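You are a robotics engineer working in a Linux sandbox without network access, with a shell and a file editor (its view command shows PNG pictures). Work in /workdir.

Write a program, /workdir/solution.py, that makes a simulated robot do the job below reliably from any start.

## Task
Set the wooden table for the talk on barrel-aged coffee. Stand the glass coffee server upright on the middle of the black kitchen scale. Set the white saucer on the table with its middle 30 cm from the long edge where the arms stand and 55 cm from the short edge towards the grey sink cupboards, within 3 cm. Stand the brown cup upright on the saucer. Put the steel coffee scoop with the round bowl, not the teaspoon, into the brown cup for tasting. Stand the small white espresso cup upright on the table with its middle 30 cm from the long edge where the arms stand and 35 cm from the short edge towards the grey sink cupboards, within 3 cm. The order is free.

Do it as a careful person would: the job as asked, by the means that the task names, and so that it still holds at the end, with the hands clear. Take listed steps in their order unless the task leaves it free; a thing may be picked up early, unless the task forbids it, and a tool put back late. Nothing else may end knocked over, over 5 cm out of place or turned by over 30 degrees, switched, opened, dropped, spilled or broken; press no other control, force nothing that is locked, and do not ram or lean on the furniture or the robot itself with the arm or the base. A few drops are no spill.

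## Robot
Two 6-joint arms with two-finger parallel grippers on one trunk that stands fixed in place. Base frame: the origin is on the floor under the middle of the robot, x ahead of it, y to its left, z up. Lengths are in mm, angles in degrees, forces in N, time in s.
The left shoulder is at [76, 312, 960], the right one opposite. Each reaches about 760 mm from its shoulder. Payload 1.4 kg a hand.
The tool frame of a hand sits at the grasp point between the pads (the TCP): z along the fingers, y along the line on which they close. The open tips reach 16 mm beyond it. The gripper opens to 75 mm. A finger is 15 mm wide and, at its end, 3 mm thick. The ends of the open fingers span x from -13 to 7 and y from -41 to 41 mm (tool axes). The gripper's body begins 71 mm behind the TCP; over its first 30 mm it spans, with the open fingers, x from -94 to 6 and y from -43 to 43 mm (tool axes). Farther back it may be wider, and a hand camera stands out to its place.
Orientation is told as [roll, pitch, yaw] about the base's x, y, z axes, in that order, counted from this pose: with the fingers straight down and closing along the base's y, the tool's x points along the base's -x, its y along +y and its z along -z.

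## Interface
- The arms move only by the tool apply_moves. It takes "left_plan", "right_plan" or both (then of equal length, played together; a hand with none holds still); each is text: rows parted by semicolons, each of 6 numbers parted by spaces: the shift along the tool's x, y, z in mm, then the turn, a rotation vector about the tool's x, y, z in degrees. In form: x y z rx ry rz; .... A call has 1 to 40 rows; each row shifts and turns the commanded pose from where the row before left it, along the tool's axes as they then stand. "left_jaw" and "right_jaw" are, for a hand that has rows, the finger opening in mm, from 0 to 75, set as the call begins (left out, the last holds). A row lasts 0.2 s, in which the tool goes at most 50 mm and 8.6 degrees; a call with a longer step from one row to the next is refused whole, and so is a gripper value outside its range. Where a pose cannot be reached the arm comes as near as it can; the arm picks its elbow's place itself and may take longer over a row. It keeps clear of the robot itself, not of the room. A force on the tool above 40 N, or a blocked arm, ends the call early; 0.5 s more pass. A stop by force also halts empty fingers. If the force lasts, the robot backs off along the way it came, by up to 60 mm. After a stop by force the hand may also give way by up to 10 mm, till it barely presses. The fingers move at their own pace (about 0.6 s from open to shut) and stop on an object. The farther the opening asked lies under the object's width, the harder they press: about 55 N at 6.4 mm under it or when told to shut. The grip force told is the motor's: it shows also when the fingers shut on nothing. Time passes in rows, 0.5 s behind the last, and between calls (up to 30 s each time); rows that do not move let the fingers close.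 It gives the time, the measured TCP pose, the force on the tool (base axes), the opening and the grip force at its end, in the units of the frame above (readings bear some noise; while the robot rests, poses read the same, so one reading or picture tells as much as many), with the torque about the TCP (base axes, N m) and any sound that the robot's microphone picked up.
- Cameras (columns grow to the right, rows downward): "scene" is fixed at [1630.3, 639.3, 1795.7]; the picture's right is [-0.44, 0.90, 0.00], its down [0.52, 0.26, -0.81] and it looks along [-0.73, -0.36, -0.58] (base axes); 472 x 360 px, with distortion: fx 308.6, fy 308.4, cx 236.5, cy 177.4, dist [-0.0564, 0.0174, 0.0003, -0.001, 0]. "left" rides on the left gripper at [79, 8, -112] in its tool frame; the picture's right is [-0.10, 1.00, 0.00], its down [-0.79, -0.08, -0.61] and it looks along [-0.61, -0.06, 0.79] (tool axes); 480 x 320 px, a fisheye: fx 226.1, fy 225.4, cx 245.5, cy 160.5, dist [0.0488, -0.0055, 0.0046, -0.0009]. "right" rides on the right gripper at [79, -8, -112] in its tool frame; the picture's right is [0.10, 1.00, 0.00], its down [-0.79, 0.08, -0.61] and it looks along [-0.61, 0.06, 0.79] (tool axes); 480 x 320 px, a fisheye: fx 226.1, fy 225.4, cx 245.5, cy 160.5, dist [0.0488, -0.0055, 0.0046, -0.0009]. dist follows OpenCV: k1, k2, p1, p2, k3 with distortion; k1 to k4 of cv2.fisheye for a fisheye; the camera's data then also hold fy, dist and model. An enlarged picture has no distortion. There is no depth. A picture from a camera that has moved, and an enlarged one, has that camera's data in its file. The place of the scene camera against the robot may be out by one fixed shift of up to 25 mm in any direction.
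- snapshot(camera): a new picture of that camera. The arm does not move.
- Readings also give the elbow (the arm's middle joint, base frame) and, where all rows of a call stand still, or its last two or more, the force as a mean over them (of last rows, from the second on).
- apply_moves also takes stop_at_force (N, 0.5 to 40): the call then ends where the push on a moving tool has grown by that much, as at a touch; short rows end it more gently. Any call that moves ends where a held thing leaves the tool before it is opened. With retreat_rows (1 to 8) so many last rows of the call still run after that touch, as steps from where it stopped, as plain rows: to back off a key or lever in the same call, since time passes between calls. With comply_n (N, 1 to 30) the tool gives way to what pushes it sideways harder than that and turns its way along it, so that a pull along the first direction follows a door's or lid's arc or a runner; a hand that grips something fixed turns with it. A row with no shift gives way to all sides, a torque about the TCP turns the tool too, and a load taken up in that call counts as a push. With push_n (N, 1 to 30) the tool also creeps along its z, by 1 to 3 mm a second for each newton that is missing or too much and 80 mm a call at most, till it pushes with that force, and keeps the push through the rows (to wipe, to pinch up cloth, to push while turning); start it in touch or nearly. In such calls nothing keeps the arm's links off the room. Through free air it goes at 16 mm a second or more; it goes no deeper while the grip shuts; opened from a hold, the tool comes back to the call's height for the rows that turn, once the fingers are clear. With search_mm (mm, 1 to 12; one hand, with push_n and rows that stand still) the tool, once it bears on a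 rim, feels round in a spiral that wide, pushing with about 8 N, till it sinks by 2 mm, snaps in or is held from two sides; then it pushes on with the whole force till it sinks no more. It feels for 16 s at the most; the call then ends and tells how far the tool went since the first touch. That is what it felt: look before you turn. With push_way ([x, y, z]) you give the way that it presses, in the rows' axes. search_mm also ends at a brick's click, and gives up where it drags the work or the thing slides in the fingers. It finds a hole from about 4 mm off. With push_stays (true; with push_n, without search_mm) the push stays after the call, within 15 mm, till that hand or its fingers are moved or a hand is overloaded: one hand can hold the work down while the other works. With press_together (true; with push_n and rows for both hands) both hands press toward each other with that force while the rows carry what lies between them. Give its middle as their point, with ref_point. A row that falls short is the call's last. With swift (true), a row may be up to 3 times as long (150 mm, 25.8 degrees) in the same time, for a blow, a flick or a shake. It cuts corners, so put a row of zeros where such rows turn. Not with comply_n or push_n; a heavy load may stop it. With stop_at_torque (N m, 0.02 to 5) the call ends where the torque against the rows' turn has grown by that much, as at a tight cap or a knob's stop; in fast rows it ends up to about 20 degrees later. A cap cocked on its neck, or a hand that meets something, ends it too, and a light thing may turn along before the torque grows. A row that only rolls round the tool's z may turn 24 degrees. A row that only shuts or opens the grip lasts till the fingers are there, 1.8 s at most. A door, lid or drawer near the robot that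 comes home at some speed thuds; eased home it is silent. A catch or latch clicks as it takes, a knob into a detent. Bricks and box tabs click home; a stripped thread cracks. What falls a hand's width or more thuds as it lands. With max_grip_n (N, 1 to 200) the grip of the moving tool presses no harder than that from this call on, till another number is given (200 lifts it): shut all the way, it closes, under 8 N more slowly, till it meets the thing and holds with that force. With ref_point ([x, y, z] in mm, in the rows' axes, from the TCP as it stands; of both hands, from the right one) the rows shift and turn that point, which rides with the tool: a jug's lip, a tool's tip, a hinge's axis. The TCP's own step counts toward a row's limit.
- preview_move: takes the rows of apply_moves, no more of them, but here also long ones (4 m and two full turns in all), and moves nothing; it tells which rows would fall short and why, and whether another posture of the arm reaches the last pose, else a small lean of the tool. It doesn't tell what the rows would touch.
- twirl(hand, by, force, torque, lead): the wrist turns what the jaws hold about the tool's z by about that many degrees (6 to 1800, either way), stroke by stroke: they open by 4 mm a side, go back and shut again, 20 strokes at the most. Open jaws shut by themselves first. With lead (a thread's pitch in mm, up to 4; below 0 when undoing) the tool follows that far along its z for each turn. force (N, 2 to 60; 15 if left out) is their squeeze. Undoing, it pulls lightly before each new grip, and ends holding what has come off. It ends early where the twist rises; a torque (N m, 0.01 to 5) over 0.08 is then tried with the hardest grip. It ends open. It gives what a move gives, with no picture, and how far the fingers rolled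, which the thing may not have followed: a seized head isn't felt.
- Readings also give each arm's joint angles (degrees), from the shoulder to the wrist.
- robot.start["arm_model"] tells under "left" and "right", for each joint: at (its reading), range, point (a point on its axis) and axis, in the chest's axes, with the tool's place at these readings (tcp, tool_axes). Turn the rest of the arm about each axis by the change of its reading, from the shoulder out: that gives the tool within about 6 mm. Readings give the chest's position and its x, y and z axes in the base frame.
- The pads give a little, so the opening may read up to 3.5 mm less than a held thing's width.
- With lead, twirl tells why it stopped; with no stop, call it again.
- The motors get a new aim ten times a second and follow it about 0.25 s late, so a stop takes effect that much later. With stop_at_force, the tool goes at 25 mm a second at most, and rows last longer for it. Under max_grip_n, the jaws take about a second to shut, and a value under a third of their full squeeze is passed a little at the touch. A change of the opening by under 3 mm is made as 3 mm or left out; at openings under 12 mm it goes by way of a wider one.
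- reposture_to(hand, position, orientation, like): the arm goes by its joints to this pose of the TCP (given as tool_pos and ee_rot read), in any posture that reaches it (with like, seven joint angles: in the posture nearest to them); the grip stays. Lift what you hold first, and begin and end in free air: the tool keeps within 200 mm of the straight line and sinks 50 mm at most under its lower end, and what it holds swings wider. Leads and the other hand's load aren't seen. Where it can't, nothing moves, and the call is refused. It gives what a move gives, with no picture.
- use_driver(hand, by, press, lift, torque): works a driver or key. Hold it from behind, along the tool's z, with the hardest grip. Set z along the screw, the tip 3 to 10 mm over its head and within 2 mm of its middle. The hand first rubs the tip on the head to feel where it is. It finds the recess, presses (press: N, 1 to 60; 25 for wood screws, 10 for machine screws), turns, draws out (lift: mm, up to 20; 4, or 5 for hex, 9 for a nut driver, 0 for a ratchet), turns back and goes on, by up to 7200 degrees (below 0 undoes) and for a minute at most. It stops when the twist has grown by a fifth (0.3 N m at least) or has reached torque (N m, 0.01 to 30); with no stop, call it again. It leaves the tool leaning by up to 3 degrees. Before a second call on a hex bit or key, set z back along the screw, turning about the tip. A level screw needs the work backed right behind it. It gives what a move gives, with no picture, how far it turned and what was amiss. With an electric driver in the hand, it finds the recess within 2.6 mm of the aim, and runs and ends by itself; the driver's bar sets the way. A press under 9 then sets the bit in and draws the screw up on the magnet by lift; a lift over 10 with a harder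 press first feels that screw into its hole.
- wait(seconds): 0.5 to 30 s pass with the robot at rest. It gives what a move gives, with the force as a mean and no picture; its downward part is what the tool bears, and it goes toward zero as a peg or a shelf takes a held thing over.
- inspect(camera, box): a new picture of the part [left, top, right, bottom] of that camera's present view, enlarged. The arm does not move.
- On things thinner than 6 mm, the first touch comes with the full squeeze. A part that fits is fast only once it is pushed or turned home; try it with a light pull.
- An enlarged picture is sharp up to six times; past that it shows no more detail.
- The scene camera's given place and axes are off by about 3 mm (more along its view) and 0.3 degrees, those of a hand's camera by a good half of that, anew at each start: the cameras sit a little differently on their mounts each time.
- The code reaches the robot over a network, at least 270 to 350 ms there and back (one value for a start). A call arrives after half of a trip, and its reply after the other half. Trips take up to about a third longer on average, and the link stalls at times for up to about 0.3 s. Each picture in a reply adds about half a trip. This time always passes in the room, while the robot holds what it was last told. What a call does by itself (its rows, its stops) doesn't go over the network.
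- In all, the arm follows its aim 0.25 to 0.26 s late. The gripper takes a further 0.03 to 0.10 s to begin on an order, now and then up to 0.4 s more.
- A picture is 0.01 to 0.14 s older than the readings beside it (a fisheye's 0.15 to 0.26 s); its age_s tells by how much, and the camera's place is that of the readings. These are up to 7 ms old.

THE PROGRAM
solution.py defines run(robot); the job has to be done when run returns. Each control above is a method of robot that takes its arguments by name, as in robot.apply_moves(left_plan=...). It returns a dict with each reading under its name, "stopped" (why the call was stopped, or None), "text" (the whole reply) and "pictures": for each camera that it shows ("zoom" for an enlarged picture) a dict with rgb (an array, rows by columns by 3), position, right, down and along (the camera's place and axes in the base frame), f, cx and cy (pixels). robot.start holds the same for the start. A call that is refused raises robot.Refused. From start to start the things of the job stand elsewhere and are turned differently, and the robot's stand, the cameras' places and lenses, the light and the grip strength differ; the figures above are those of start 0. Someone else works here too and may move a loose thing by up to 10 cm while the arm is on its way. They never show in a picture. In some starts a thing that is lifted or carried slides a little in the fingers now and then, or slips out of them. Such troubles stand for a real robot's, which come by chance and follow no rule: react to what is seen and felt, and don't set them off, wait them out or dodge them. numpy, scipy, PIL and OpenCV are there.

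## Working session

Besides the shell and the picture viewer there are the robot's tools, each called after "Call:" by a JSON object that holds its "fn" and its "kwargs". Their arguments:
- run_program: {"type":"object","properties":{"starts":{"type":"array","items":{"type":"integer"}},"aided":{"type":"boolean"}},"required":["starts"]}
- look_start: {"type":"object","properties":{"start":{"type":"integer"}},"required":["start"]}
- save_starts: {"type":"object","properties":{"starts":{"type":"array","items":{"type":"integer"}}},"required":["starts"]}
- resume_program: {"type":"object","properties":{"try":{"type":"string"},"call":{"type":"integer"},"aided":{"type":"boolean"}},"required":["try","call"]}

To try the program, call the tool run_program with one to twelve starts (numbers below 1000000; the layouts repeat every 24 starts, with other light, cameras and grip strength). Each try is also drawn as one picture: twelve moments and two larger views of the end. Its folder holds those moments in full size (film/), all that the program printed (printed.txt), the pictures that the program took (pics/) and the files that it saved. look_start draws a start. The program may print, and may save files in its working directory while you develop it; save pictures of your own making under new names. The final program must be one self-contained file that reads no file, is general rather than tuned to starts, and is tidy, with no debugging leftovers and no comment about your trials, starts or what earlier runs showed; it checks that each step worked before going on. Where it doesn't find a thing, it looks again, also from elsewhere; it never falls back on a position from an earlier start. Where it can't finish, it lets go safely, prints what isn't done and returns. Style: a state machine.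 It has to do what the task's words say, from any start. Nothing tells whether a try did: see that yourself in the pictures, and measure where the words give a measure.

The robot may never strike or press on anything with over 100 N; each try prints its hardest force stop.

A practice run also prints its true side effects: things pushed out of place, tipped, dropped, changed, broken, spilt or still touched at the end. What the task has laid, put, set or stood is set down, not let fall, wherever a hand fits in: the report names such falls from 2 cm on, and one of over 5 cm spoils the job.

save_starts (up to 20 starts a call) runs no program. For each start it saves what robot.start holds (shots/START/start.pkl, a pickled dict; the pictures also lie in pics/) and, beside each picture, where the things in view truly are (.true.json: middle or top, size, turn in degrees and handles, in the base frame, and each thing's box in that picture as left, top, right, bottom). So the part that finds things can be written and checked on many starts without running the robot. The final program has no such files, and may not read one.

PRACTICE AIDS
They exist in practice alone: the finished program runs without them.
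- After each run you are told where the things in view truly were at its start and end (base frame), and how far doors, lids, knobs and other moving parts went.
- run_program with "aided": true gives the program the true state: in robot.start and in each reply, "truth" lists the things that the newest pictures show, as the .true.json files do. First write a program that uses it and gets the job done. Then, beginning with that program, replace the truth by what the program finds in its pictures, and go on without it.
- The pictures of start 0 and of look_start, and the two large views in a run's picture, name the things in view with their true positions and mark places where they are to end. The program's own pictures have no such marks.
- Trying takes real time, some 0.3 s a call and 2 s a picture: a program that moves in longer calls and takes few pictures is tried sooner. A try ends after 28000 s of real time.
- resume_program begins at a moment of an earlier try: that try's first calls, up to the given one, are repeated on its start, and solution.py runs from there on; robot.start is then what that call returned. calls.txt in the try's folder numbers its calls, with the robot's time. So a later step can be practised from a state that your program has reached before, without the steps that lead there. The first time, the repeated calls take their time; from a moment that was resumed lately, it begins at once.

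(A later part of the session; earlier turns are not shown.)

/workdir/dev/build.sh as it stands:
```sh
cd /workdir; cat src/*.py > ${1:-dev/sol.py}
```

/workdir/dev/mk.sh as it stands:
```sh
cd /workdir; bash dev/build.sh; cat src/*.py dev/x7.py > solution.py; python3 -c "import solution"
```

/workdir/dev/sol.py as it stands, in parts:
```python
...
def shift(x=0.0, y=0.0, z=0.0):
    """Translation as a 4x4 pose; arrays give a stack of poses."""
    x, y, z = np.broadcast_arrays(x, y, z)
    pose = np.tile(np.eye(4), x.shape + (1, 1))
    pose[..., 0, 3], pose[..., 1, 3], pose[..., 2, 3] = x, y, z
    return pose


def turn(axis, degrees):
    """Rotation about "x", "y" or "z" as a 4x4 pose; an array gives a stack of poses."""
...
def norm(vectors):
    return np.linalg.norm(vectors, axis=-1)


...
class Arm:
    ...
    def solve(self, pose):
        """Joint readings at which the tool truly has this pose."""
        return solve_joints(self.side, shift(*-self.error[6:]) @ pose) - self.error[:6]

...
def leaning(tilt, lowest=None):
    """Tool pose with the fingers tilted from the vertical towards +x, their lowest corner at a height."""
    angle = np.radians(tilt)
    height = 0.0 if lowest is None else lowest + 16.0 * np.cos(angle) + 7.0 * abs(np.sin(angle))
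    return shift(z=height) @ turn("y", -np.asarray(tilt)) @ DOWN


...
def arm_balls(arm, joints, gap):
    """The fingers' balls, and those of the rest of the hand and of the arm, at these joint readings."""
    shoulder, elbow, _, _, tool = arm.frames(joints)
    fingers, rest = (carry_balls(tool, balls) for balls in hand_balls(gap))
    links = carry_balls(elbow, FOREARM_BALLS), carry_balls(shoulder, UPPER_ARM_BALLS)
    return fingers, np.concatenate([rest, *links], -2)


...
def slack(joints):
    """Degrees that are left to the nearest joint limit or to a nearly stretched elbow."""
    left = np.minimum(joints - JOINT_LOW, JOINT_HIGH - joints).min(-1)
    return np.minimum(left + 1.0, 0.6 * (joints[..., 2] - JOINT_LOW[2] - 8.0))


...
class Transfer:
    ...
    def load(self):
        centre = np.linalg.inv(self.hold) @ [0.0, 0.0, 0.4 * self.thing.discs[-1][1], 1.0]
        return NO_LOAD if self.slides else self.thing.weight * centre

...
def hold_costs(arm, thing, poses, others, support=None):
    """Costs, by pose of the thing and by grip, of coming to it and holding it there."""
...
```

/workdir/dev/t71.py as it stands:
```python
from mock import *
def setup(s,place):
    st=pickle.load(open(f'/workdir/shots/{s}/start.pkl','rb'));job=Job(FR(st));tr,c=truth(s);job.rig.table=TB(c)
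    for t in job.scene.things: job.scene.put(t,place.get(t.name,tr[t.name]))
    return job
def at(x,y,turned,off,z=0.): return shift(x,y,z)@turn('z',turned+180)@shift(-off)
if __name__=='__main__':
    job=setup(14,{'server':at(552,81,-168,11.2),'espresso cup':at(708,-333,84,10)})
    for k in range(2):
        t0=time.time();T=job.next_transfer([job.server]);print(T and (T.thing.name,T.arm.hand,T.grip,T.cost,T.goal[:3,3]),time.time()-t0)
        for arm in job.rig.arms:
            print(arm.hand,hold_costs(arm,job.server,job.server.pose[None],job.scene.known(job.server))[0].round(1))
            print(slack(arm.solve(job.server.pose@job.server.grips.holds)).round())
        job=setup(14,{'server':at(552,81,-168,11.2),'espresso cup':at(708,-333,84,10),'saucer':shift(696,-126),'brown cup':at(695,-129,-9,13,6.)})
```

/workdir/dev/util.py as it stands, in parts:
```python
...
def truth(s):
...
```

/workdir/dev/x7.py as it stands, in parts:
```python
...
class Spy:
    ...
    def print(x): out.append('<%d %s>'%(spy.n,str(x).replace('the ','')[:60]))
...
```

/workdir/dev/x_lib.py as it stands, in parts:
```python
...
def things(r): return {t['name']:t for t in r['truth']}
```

View /workdir/runs/042_start130/film.png

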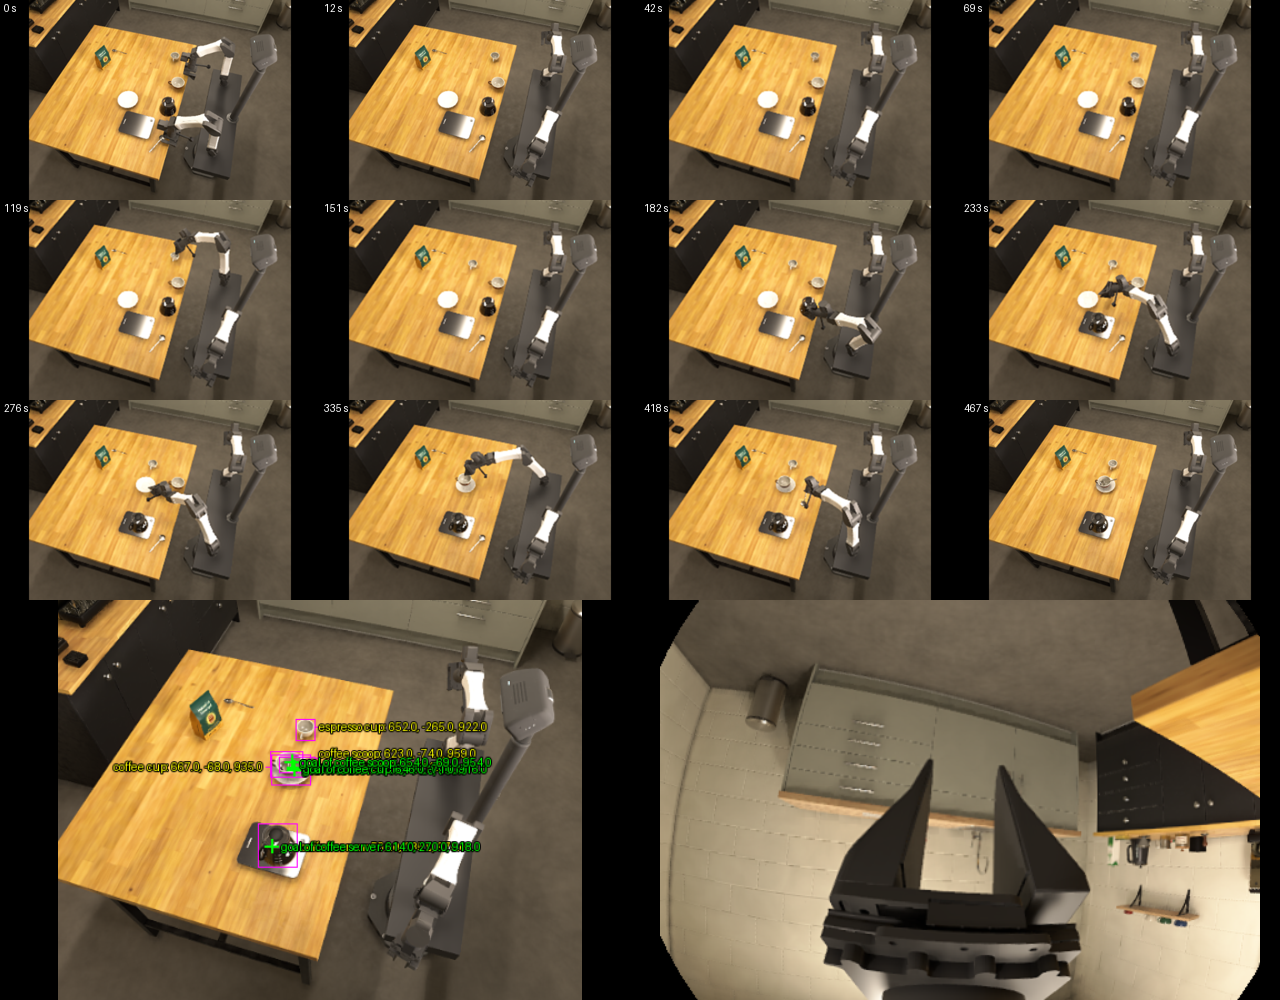

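View /workdir/runs/042_start127/film.png

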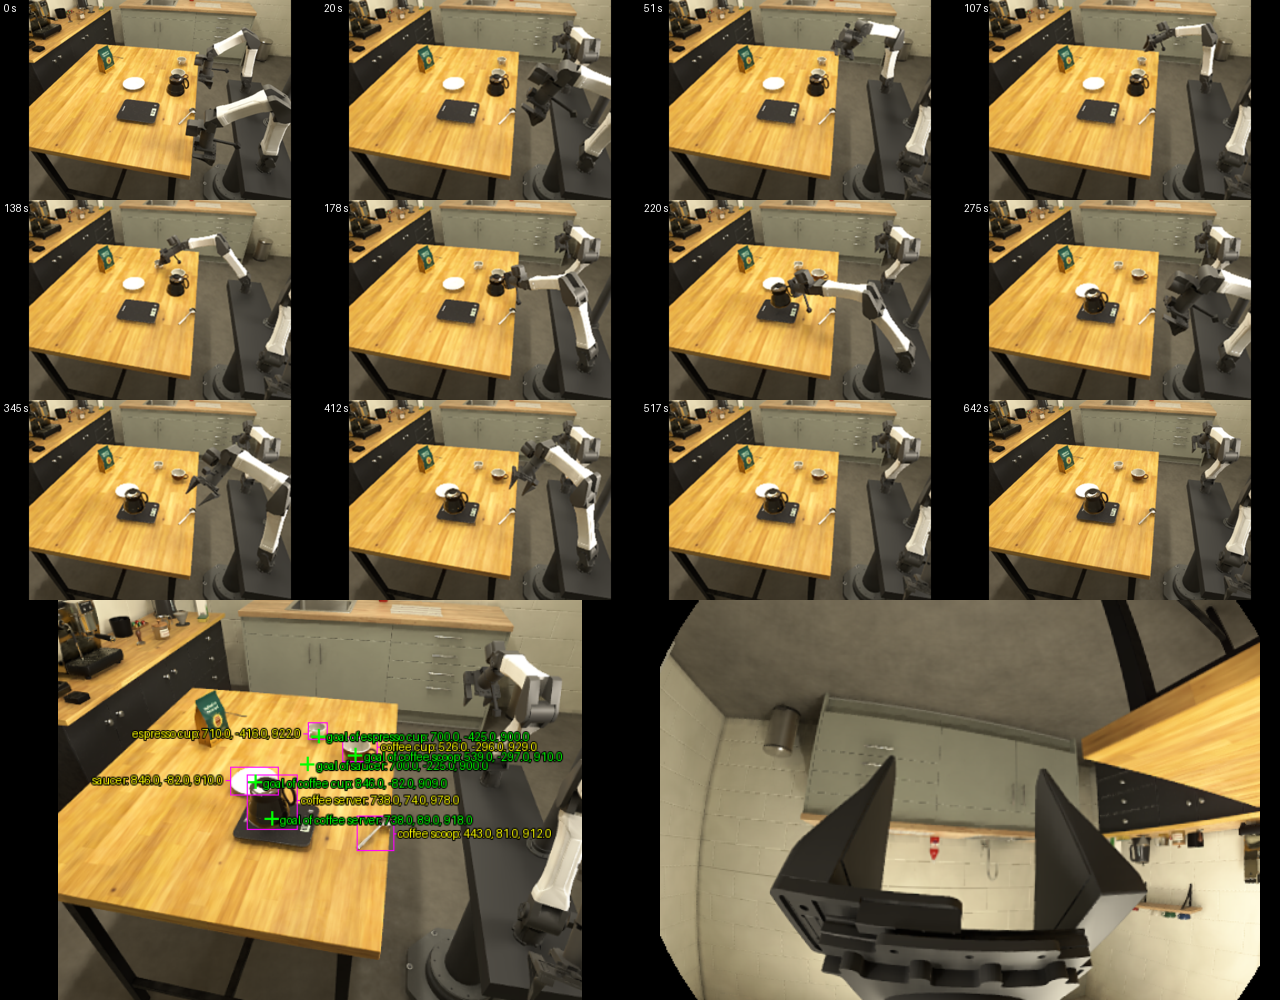

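```bash
cd /workdir; rm -rf src_old8; cp -r src src_old8; bash dev/mk.sh; cd dev; cat > t86.py <<'EOF'
from t71 import *
job=setup(7,{});arm=job.rig.arms[1]
for t in job.scene.things[1:]:
    best=[]
    for yaw in range(0,360,45):
        rs=np.arange(500,900,4.);c=hold_costs(arm,t,shift(60+rs,-300)@turn('z',yaw),[])
        best.append(int(rs[np.isfinite(c).any(1)].max(initial=0)))
    d=sorted(int(min(norm(truth(s)[0][t.name][:2,3]-[60,300*k]) for k in(1,-1))) for s in range(24))
    print(t.name,'reach',best,'starts',d[::-1][:12])
P=shift(846,-82);t=job.saucer;J=arm.solve(P@t.grips.holds);k=slack(J).argmax();print(norm(P[:2,3]-[60,-300]),J[k],slack(J)[k])
for tilt in (62,66,70,74,78):
  for rad in (62,68,74):
    rs=np.arange(700,900,2.);H=shift(60+rs,-300)@shift(-rad,0,23)@leaning(tilt)@turn('z',90);J=arm.solve(H)
    f,r=arm_balls(arm,J,27.)
    print(tilt,rad,'slack1',rs[slack(J)>1].max(),'elbow-69',rs[J[:,2]>-68].max(),'low body %.0f fingers %.0f'%((r[0,:11,2]-r[0,:11,3]).min(),(f[0,:,2]-f[0,:,3]).min()))
EOF
python3 t86.py; python3 -c "
import pickle;d=pickle.load(open('/workdir/shots/7/start.pkl','rb'));print([j['range'] for j in d['arm_model']['right']['joints']] if 'joints' in d['arm_model']['right'] else d['arm_model']['right'])"
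```

```text
saucer reach [800, 800, 800, 800, 800, 800, 800, 800] starts [778, 776, 732, 724, 719, 709, 699, 694, 687, 666, 664, 661]
brown cup reach [676, 676, 676, 676, 676, 676, 676, 676] starts [525, 496, 493, 492, 478, 455, 454, 454, 444, 437, 430, 409]
server reach [516, 584, 716, 756, 740, 756, 716, 584] starts [507, 501, 497, 482, 480, 479, 478, 464, 462, 448, 443, 439]
espresso cup reach [684, 684, 684, 684, 684, 684, 684, 684] starts [589, 556, 528, 521, 516, 513, 503, 499, 498, 497, 492, 463]
scoop reach [548, 580, 560, 704, 748, 704, 560, 580] starts [496, 476, 463, 460, 446, 442, 421, 419, 419, 418, 407, 400]
815.6715025057575 [ 24.4  81.9 -76.2  24.6 -21.4 -78. ] -8.543528932925257
62 62 slack1 798.0 elbow-69 800.0 low body 21 fingers 1
62 68 slack1 804.0 elbow-69 806.0 low body 21 fingers 1
62 74 slack1 810.0 elbow-69 812.0 low body 21 fingers 1
66 62 slack1 806.0 elbow-69 810.0 low body 14 fingers 1
66 68 slack1 812.0 elbow-69 816.0 low body 14 fingers 1
66 74 slack1 818.0 elbow-69 822.0 low body 14 fingers 1
70 62 slack1 814.0 elbow-69 818.0 low body 8 fingers 2
70 68 slack1 820.0 elbow-69 824.0 low body 8 fingers 2
70 74 slack1 826.0 elbow-69 830.0 low body 8 fingers 2
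74 62 slack1 820.0 elbow-69 824.0 low body 2 fingers 2
74 68 slack1 826.0 elbow-69 830.0 low body 2 fingers 2
74 74 slack1 832.0 elbow-69 836.0 low body 2 fingers 2
78 62 slack1 826.0 elbow-69 830.0 low body -5 fingers -2
78 68 slack1 832.0 elbow-69 836.0 low body -5 fingers -2
78 74 slack1 838.0 elbow-69 842.0 low body -5 fingers -2
{'at': [-0.32, 8.01, 0.0, 118.33, 53.64, 89.62, -0.22], 'range': [[-148.0, 173.0], [-88.0, 118.0], [0.0, 0.0], [2.0, 175.0], [-88.0, 88.0], [2.0, 178.0], [-118.0, 118.0]], 'point': [[60.0, -300.0, -40.9], [80.0, -300.1, 0.0], [80.0, -300.1, 0.0], [116.8, -300.3, 261.4], [349.7, -301.6, 164.6], [389.2, -301.9, 90.6], [349.7, -301.4, 55.3]], 'axis': [[0.0, 0.0, 1.0], [0.0057, 1.0, 0.0], [0.0, 0.0, 0.0], [0.0057, 1.0, 0.0], [0.0057, 1.0, 0.0], [-1.0, 0.0057, -0.0003], [0.0004, 0.0066, -1.0]], 'slides': [False, False, False, False, False, False, False], 'tcp': [305.8, -300.5, -75.7], 'tool_axes': [[-1.0, 0.0019, -0.0003], [0.0019, 1.0, 0.0066], [0.0004, 0.0066, -1.0]]}
```

Call:
{"fn": "run_program", "kwargs": {"starts": [130,127], "aided": true}}

```text
start 130: the program ran to its end; ended at 542 s after 303 calls; force stops 0; side effects: none; picture: runs/043_start130/film.png
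truly, at the start (base frame, mm): coffee server middle [426.0, 101.0, 960.0], turned -90.0 degrees; kitchen scale pan top [614.0, 270.0, 918.0], turned -90.0 degrees; saucer middle [729.0, 95.0, 910.0], turned -93.0 degrees; tasting table top [850.0, -25.0, 900.0], turned -90.0 degrees; coffee cup middle [421.0, -132.0, 929.0], turned -176.0 degrees; espresso cup middle [500.0, -401.0, 922.0], turned -91.0 degrees; coffee scoop middle [425.0, 363.0, 912.0], turned 64.0 degrees; server lid middle [426.0, 90.0, 1017.0], turned -90.0 degrees; kitchen scale middle [596.0, 270.0, 909.0], turned -90.0 degrees
truly, at the end (base frame, mm): coffee server middle [586.0, 282.0, 978.0], turned -117.0 degrees; kitchen scale pan top [614.0, 270.0, 918.0], turned -90.0 degrees; saucer middle [648.0, -70.0, 910.0], turned -138.0 degrees; tasting table top [850.0, -25.0, 900.0], turned -90.0 degrees; coffee cup middle [671.0, -69.0, 935.0], turned -175.0 degrees; espresso cup middle [655.0, -267.0, 922.0], turned -88.0 degrees; coffee scoop middle [628.0, -77.0, 959.0], turned -164.0 degrees
truly, parts that move: kitchen scale tare button slides from 0 (shut) to 2 (open) mm: -0 at the start, -0 to -0 on the way, -0 at the end
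LOOK[4, 4] esp/r69 <40 espresso cup is not before hand> LOOK[8, 8] ser/l11 sau/l3 bro/r167 esp/r69 sco/l2 cpu 102

start 127: the program ran to its end; ended at 685 s after 431 calls; force stops 0; side effects: none; picture: runs/043_start127/film.png
truly, at the start (base frame, mm): coffee server middle [525.0, -143.0, 960.0], turned 1.0 degrees; kitchen scale pan top [738.0, 89.0, 918.0], turned -90.0 degrees; saucer middle [827.0, -166.0, 910.0], turned -78.0 degrees; tasting table top [900.0, -175.0, 900.0], turned -90.0 degrees; coffee cup middle [526.0, -296.0, 929.0], turned -5.0 degrees; espresso cup middle [538.0, -520.0, 922.0], turned -104.0 degrees; coffee scoop middle [443.0, 81.0, 912.0], turned 58.0 degrees; server lid middle [536.0, -143.0, 1017.0], turned 1.0 degrees; kitchen scale tare button middle [634.0, 34.0, 919.0], slid to -0.0 (shut 0.0, open 2.0)
truly, at the end (base frame, mm): coffee server middle [730.0, 79.0, 978.0], turned 24.0 degrees; saucer middle [697.0, -222.0, 910.0], turned -125.0 degrees; tasting table top [900.0, -175.0, 900.0], turned -90.0 degrees; coffee cup middle [689.0, -229.0, 935.0], turned -2.0 degrees; espresso cup middle [702.0, -414.0, 922.0], turned -98.0 degrees; coffee scoop middle [676.0, -247.0, 959.0], turned -157.0 degrees
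truly, parts that move: kitchen scale tare button slides from 0 (shut) to 2 (open) mm: -0 at the start, -0 to -0 on the way, -0 at the end
LOOK[4, 4] esp/r77 ser/l15 <108 left arm sags far under its load> sau/r4 <163 saucer is not before hand> LOOK[8, 8] sau/r2 bro/r11 ser/l15 sco*/l7 sco/r10 cpu 110
```

```bash
cd /workdir; ls; wc -l src/*.py solution.py dev/clean_v4.py; cat src/*.py | diff - dev/clean_v4.py && echo same
```

```text
dev
pics
runs
shots
solution.py
src
src_old1
src_old2
src_old3
src_old4
src_old5
src_old6
src_old7
src_old8
start0
    95 src/00_head.py
   152 src/10_arm.py
   242 src/20_pics.py
    60 src/25_grips.py
   289 src/30_things.py
   149 src/40_rig.py
   344 src/50_plan.py
   168 src/55_scene.py
   418 src/60_job.py
  1956 solution.py
  1917 dev/clean_v4.py
  5790 total
same
```

```bash
cd /workdir; cat src/00_head.py src/30_things.py
```

```text
"""Set the table for the coffee talk.

The work is done in the table frame: x, y as in the robot's base frame, z above the table top,
in mm and degrees.  The scene camera is fitted to the table's edges and maps the wood grain.
The hand cameras find their true place on that map, which corrects the soft arms' readings.
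A state machine then moves one thing at a time and checks each step by sight and by feel.
"""
import contextlib
import copy
import itertools
from dataclasses import dataclass, field, replace
from enum import Enum

import cv2
import numpy as np
from scipy.ndimage import maximum_filter1d
from scipy.spatial.transform import Rotation

TABLE_HEIGHT = 900.0
TABLE_SIZE = np.array([1000.0, 1200.0])
TABLE_THICKNESS = 40.0
HANDS = ("left", "right")


# ---------------------------------------------------------------- geometry

def shift(x=0.0, y=0.0, z=0.0):
    """Translation as a 4x4 pose; arrays give a stack of poses."""
    x, y, z = np.broadcast_arrays(x, y, z)
    pose = np.tile(np.eye(4), x.shape + (1, 1))
    pose[..., 0, 3], pose[..., 1, 3], pose[..., 2, 3] = x, y, z
    return pose


def turn(axis, degrees):
    """Rotation about "x", "y" or "z" as a 4x4 pose; an array gives a stack of poses."""
    angle = np.radians(degrees)
    i, j = {"x": (1, 2), "y": (2, 0), "z": (0, 1)}[axis]
    pose = np.tile(np.eye(4), np.shape(angle) + (1, 1))
    pose[..., i, i] = pose[..., j, j] = np.cos(angle)
    pose[..., j, i] = np.sin(angle)
    pose[..., i, j] = -np.sin(angle)
    return pose


def apply(pose, points):
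    """Points (m, 3) under a pose or a stack of poses."""
    return points @ np.swapaxes(pose[..., :3, :3], -1, -2) + pose[..., None, :3, 3]


def nudge(pose, change):
    """The pose shifted by change[:3] and turned about itself by change[3:], in table axes."""
    change = np.asarray(change, float)
    moved = np.array(np.broadcast_to(pose, change.shape[:-1] + (4, 4)))
    moved[..., :3, :3] = Rotation.from_rotvec(change[..., 3:], degrees=True).as_matrix() @ pose[:3, :3]
    moved[..., :3, 3] += change[..., :3]
    return moved


def difference(start, end):
    """The change with which nudge() leads from start to end."""
    spin = Rotation.from_matrix(end[..., :3, :3] @ np.swapaxes(start[..., :3, :3], -1, -2))
    return np.concatenate([end[..., :3, 3] - start[..., :3, 3], spin.as_rotvec(degrees=True)], -1)


def norm(vectors):
    return np.linalg.norm(vectors, axis=-1)


def wrap(degrees):
    return (degrees + 180.0) % 360.0 - 180.0


def heading(vector):
    return np.degrees(np.arctan2(vector[..., 1], vector[..., 0]))


def level_under(pose):
    """The pose on the table top that lies under this one and heads the same way."""
    return shift(*pose[:2, 3]) @ turn("z", heading(pose[:, 0]))


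def grid(*axes):
    """All combinations of the values, one flat array for each axis."""
    return [values.ravel() for values in np.meshgrid(*axes, indexing="ij")]


def ring(radius, height, angles):
    angles = np.radians(angles)
    return np.stack([radius * np.cos(angles), radius * np.sin(angles), np.full(len(angles), height)], -1)


DOWN = turn("y", 180.0)


# ---------------------------------------------------------------- the things and how they look

AROUND = np.arange(0.0, 360.0, 15.0)
NEAR_SIDE = np.arange(-90.0, 91.0, 15.0)
FAR_SIDE = NEAR_SIDE + 180.0


@dataclass
class Contrast:
    """Pairs of points; at the first of a pair the channel is higher, by about the given size."""
    channel: str
    size: float
    high: np.ndarray
    low: np.ndarray
    weight: float = 1.0


def rim(channel, size, radius, height, angles=AROUND, gaps=(1.3, 3.5), weight=1.0):
    """A round edge, seen from +x and above, with the higher values inside it (outside, for negative gaps)."""
    facing = np.cos(np.radians(angles))[:, None]
    inward = ring(-1.0, 0.0, angles) * (1.0 - 0.3 * abs(facing)) + [0.0, 0.0, 0.7] * facing
    high, low = (np.vstack([ring(radius, height, angles) + sign * gap * inward for gap in gaps]) for sign in (1, -1))
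    return Contrast(channel, size, high, low, weight)


def flank(channel, size, corners, weight=1.0):
    """The side of a round body, through (radius, height) corners, with the higher values inside."""
    high, low = (np.vstack([curve(corners, 5) + [sign * gap, 0.0, 0.0] for gap in (1.5, 3.5)]) for sign in (-1, 1))
    return Contrast(channel, size, high, low, weight)


def curve(corners, count):
    """Evenly spread points on a line through (x, z) corners in a thing's plane of symmetry."""
    corners = np.array(corners, float)
    length = np.r_[0.0, np.cumsum(norm(np.diff(corners, axis=0)))]
    x, z = (np.interp(np.linspace(0, length[-1], count), length, values) for values in corners.T)
    return np.stack([x, 0 * x, z], -1)


def oblong(half_x, half_y, height, gap):
    """Points along the straight sides of a rectangle that is grown by gap."""
    t = np.linspace(-0.8, 0.8, 7)
    sides = [np.stack([x + 0 * t, y + 0 * t, height + 0 * t], -1) for sign in (-1, 1)
             for x, y in ((sign * (half_x + gap), t * half_y), (t * half_x, sign * (half_y + gap)))]
    return np.vstack(sides)


@dataclass(eq=False)
class Thing:
    """A thing's shape in its own frame (origin under its axis, handle along x) and where it is.

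    body: contrasts that look alike from all sides, given with x towards the camera.
    flanks: contrasts at its outline on either side.
    faces: contrasts that turn with the thing.
    handle: middle line of the handle, with its channel, its contrast and how far beside it to compare.
    discs: (radius, height) of slices through the body.
    blocks: upright boxes (x, half length, half width, corner radius, top) that enclose it.
    seat: (x, radius, height) of the round patch on which another thing can stand.
    seated: the body and flanks that it shows from above on the thing it belongs on, if they differ.
    aslant: contrasts by which alone it is known when it does not lie level.
    lift, highest: how high it is carried over whatever it passes, and over the table at most.
    """
    name: str
    body: list
    discs: list
    blocks: list
    flanks: list = field(default_factory=list)
    faces: list = field(default_factory=list)
    handle: tuple = None
    seat: tuple = None
    seated: dict = field(default_factory=dict)
    aslant: list = None
    grips: Grips = None
    weight: float = 0.0
    lift: float = 18.0
    highest: float = 85.0
    upright: bool = True
    pose: np.ndarray = None
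    lost_at: np.ndarray = None
    rests_on: "Thing" = None
    belongs_on: "Thing" = None
    tries: int = 0

    @property
    def place(self):
        return self.pose[:2, 3]

    @property
    def seat_point(self):
        return (self.pose @ [self.seat[0], 0.0, self.seat[2], 1.0])[:3]


def make_things():
    saucer = Thing(
        "saucer",
        body=[rim("white", 0.6, 74.5, 18.5, weight=3.0),
              Contrast("white", 0.6, ring(58.0, 14.0, AROUND), ring(100.0, 0.0, AROUND))],
        discs=[(32.0, 1.0), (54.0, 10.0), (75.0, 19.0)],
        blocks=[(0.0, 0.0, 0.0, 75.0, 20.0)],
        seat=(0.0, 45.0, 6.0), grips=rim_grips(), weight=2.0)
    cup = Thing(
        "brown cup",
        body=[rim("white", 0.6, 49.5, 58.0, weight=3.0),
              rim("light", 0.15, 45.0, 58.5, gaps=(-2.2,)),
              Contrast("dark", 0.6, ring(46.5, 42.0, NEAR_SIDE / 2), ring(44.0, 50.0, 180.0 + NEAR_SIDE / 2))],
        flanks=[flank("dark", 0.5, [(38.0, 15.0), (45.5, 32.0)], weight=0.5)],
        discs=[(24.0, 1.0), (36.0, 14.0), (45.0, 32.0), (48.0, 45.0), (49.5, 59.0)],
        blocks=[(0.0, 0.0, 0.0, 50.0, 59.0), (58.0, 12.0, 0.0, 6.0, 52.0)],
        handle=(curve([(53, 48), (63, 48), (71, 40), (71, 30), (64, 21), (50, 18)], 12), "dark", 0.4, 7.5),
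        grips=wall_grips(47.5, 59.0, 8.0, 22.0), weight=2.5)
    espresso = Thing(
        "espresso cup",
        body=[rim("white", 0.5, 36.5, 43.0, weight=3.0),
              rim("light", 0.15, 32.2, 43.5, gaps=(-2.2,)),
              Contrast("plain", 0.4, ring(24.0, 43.5, AROUND), ring(70.0, 10.0, AROUND))],
        flanks=[flank("white", 0.4, [(29.5, 12.0), (34.0, 24.0)], weight=0.5)],
        discs=[(20.0, 1.0), (28.0, 10.0), (34.0, 24.0), (36.5, 44.0)],
        blocks=[(0.0, 0.0, 0.0, 37.0, 44.0), (44.0, 8.0, 0.0, 5.0, 39.0)],
        handle=(curve([(40, 36), (48, 35), (53, 29), (53, 21), (48, 14), (38, 11)], 12), "white", 0.25, 6.0),
        grips=wall_grips(34.7, 44.0, 12.0, 19.0), weight=1.2, lift=14.0)
    server = Thing(
        "server",
        body=[rim("dark", 0.6, 56.0, 6.0, NEAR_SIDE * 0.6),
              rim("dark", 0.6, 43.0, 110.0, FAR_SIDE, weight=0.7),
              rim("dark", 0.5, 42.5, 110.5, NEAR_SIDE * 0.8, gaps=(-1.3, -3.0)),
              rim("dark", 0.5, 22.0, 124.5),
              Contrast("dark", 1.0, ring(43.0, 98.0, NEAR_SIDE), ring(90.0, 0.0, NEAR_SIDE))],
        flanks=[flank("dark", 0.6, [(44.8, 89.0), (43.8, 107.0)], weight=0.6),
                flank("dark", 0.6, [(58.0, 15.0), (56.5, 24.0), (54.0, 33.0)], weight=0.6)],
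        discs=[(52.0, 2.0), (62.0, 15.0), (54.0, 42.0), (47.0, 65.0), (43.0, 88.0), (44.0, 117.0)],
        blocks=[(0.0, 0.0, 0.0, 62.0, 45.0), (0.0, 0.0, 0.0, 54.0, 85.0), (-4.0, 3.0, 0.0, 44.0, 120.0),
                (0.0, 0.0, 0.0, 22.0, 129.0), (64.0, 15.0, 0.0, 6.0, 114.0)],
        handle=(curve([(52, 112), (58, 110), (67, 102), (75, 89), (80, 74), (80, 60), (76.5, 48), (69, 40), (63, 41),
                       (48, 82)], 26), "dark", 0.5, 7.5),
        seated=dict(body=[rim("warm", 0.4, 59.5, 10.0, NEAR_SIDE * 0.9, gaps=(2.0, 4.0), weight=2.0),
                          rim("dark", 0.4, 22.0, 124.5, weight=0.7)],
                    flanks=[flank("warm", 0.4, [(60.5, 16.0), (57.0, 32.0), (52.0, 48.0)], weight=0.5)]),
        grips=handle_grips(), weight=6.3, lift=23.0, highest=54.0)
    stem = curve([(58, 18), (118, 9), (133, 6.5)], 11)
    scoop = Thing(
        "scoop",
        body=[rim("plain", 0.4, 19.7, 24.0, weight=2.0),
              Contrast("plain", 0.4, ring(10.0, 24.0, AROUND), ring(42.0, 8.0, AROUND))],
        discs=[(18.0, 1.0), (20.0, 12.0), (20.0, 24.0)],
        blocks=[(0.0, 0.0, 0.0, 21.0, 25.0), (48.0, 26.0, 0.0, 5.0, 25.0), (98.0, 24.0, 0.0, 6.0, 19.0)],
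        handle=(curve([(26, 23), (124, 8)], 16), "plain", 0.3, 6.5),
        aslant=[Contrast("plain", 0.25, stem[:9], stem[:9] + [0.0, beside, 0.0]) for beside in (-11.0, 11.0)]
        + [Contrast("plain", 0.25, stem[8:9], stem[10:], weight=0.4)],
        grips=stem_grips(), weight=0.4, highest=160.0, upright=False)
    display = np.array([[-88.0, y, 18.0] for y in (-26.0, -22.0, 22.0, 26.0)])
    scale = Thing(
        "scale",
        body=[Contrast("plain", 0.5, ring(78.0, 18.0, AROUND), ring(150.0, 0.0, AROUND))],
        faces=[Contrast("plain", 0.5, *[np.vstack([oblong(110.0, 85.0, 14.0, sign * gap) for gap in (3.0, 8.0)])
                                        for sign in (-1, 1)], weight=3.0),
               Contrast("light", 0.6, display, display + [26.0, 0.0, 0.0], weight=0.5)],
        discs=[(85.0, 18.0)],
        blocks=[(0.0, 95.0, 70.0, 15.0, 19.0), (-86.0, 0.0, 55.0, 10.0, 23.0)],
        seat=(18.0, 90.0, 18.0))
    server.belongs_on, cup.belongs_on, scoop.belongs_on = scale, saucer, cup
    return scale, saucer, cup, server, espresso, scoop


def channel_at(picture, channel, points):
    """Values of a channel at (n, m, 3) points, and whether the picture shows them."""
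    pixels = picture.project(points)
    return picture.sample(picture.channels[channel], pixels), picture.sample(picture.visible, pixels) > 0.99


def contrast_votes(marks, picture):
    """For (contrast, poses) pairs, the weighted agreement at each pose and the share that is in view."""
    agreement = seen = 0.0
    total = sum(contrast.weight for contrast, _ in marks)
    for contrast, poses in marks:
        high, high_seen = channel_at(picture, contrast.channel, apply(poses, contrast.high))
        low, low_seen = channel_at(picture, contrast.channel, apply(poses, contrast.low))
        both = high_seen & low_seen
        agreement = agreement + (np.tanh((high - low) / contrast.size) * both).mean(1) * contrast.weight / total
        seen = seen + both.mean(1) * contrast.weight / total
    return agreement, seen


def camera_from(poses, picture):
    """Where the picture's camera lies in the frame of each pose."""
    return np.einsum("nij,ni->nj", poses[:, :3, :3], picture.pose[:3, 3] - poses[:, :3, 3])


def body_votes(thing, poses, picture):
    if poses[0, 2, 3] > 3.0 and picture.pose[2, 3] > 200.0:
        thing = replace(thing, **thing.seated)
    eye = camera_from(poses, picture)
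    facing = poses @ turn("z", heading(eye))
    marks = [(contrast, facing) for contrast in thing.body]
    for contrast in thing.flanks:
        grazing = np.degrees(np.arccos(np.minimum(contrast.high[:, 0].mean() / norm(eye[:, :2]), 0.9)))
        marks += [(contrast, facing @ turn("z", sign * grazing)) for sign in (-1, 1)]
    return contrast_votes(marks, picture)


def turn_votes(thing, poses, picture):
    """Like body_votes, for the parts that tell how the thing is turned."""
    if thing.handle is None:
        return contrast_votes([(contrast, poses) for contrast in thing.faces], picture)
    line, channel, size, beside = thing.handle
    eye = camera_from(poses, picture)[:, None]
    ray = line - eye
    across = np.cross(np.gradient(line, axis=0), ray)
    across *= beside / (norm(across)[..., None] + 1e-6)
    middle, seen = channel_at(picture, channel, apply(poses, line))
    for radius, height in thing.discs:
        seen &= norm(eye[..., :2] + ray[..., :2] * (height - eye[..., 2:]) / ray[..., 2:]) > radius + 2.0
    sides = [channel_at(picture, channel, apply(poses, line + sign * across))[0] for sign in (-1, 1)]
    step = (middle - np.maximum(*sides) + middle - np.mean(sides, 0)) / 2
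    return (np.tanh(step / size) * seen).mean(1), seen.mean(1)


def aslant_votes(thing, poses, picture):
    return contrast_votes([(contrast, poses) for contrast in thing.aslant], picture)


def tally(votes, thing, poses, pictures):
    """Agreement and share in view, summed over pictures; sharper pictures count for more."""
    agreement = seen = 0.0
    for picture in pictures:
        sharpness = np.minimum(1.0, 1.3 * picture.shot["f"] / picture.range_of(poses[:, :3, 3])) ** 2
        more_agreement, more_seen = votes(thing, poses, picture)
        agreement, seen = agreement + sharpness * more_agreement, seen + sharpness * more_seen
    return agreement, seen


def likeness(thing, poses, pictures, turned=True):
    """How well the pictures show the thing at each pose: about 0 for not at all, up to 1."""
    if thing.aslant and abs(poses[:, 2, 0].mean()) > 0.03:
        agreement, seen = tally(aslant_votes, thing, poses, pictures)
        return (1.6 * agreement - 0.6 * seen) / np.maximum(seen, 0.5)
    agreement, seen = tally(body_votes, thing, poses, pictures)
    score = agreement / np.maximum(seen, 0.5)
    if turned and (thing.handle or thing.faces):
        agreement, seen = tally(turn_votes, thing, poses, pictures)
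        score = score + 0.5 * (agreement - 0.3 * seen) / max(np.max(seen), 0.5)
    return score


def polish(thing, pose, pictures, reach=5.0, rise=0.0, lean=0.0):
    """The likeliest pose within about this reach of the given one, by ever narrower sampling; its likeness."""
    pictures = [picture for picture in pictures if picture.shows(pose[:3, 3], 150.0)] or pictures[:1]
    spread = np.array([reach, reach, rise, lean, lean, 5.0 * bool(thing.handle or thing.faces)]) + 1e-3
    draws = np.random.default_rng(1).standard_normal((160, 6))
    middle, shape = np.zeros(6), np.diag(spread)
    for _ in range(7):
        changes = middle + np.vstack([draws, -draws]) @ shape.T
        scores = likeness(thing, nudge(pose, changes), pictures)
        order = np.argsort(0.01 * ((changes / spread) ** 2).sum(1) - scores)[:20]
        steps = changes[order] - middle
        middle, shape = changes[order].mean(0), np.linalg.cholesky(steps.T @ steps / 20 + np.diag((spread / 100) ** 2))
    return nudge(pose, middle), scores[order].mean()


def search(thing, pictures, places):
    """The best upright pose of the thing near one of the places (x, y, z), and its likeness."""
    poses = shift(*places.T)
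    scores = likeness(thing, poses, pictures, turned=False)
    poses = poses[np.argsort(-scores)[:150 if thing.faces else 40]]
    if not (thing.handle or thing.faces):
        return polish(thing, poses[0], pictures)
    poses = poses[:, None] @ turn("z", np.arange(0.0, 360.0, 4.0))
    scores = likeness(thing, poses.reshape(-1, 4, 4), pictures).reshape(poses.shape[:2])
    by_turn = scores.max(0)
    peaks = np.nonzero((by_turn == maximum_filter1d(by_turn, 15, mode="wrap")) & (by_turn > by_turn.max() - 0.1))[0]
    found = [polish(thing, poses[scores[:, k].argmax(), k], pictures) for k in peaks[np.argsort(-by_turn[peaks])[:3]]]
    return max(found, key=lambda fit: fit[1])


def search_aslant(scoop, pictures):
    """Best pose and likeness of a fallen scoop with its end on the table, and those with its bowl in the cup."""
    x, y, yaw = grid(np.arange(-60.0, 131.0, 8.0), np.arange(-80.0, 81.0, 5.0), np.arange(-50.0, 51.0, 5.0))
    ends = level_under(scoop.lost_at) @ shift(124.0 + x, y, 8.0) @ turn("z", yaw)
    ends = ends[np.argsort(-likeness(scoop, ends @ turn("y", 4.0) @ shift(-124.0, 0.0, -8.0), pictures))[:150]]
    propped = (ends[:, None] @ turn("y", np.arange(-9.0, 13.0, 3.0)) @ shift(-124.0, 0.0, -8.0)).reshape(-1, 4, 4)
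    yaw, y, pitch = grid(np.arange(0.0, 360.0, 3.0), [-10.0, 0.0, 10.0], np.arange(27.0, 49.0, 3.0))
    inside = shift(*scoop.belongs_on.pose[:3, 3]) @ turn("z", yaw) @ shift(0.0, y, 14.0) @ turn("y", -pitch)
    found = []
    for poses in (propped, inside):
        agreement, seen = tally(aslant_votes, scoop, poses, pictures)
        pose, score = polish(scoop, poses[np.argmax(agreement - 0.4 * seen)], pictures, 4.0, rise=1.5, lean=1.5)
        found.append((shift(z=max(0.0, 12.0 - (pose @ [100.0, 0.0, 12.0, 1.0])[2])) @ pose, score))
    return found
```

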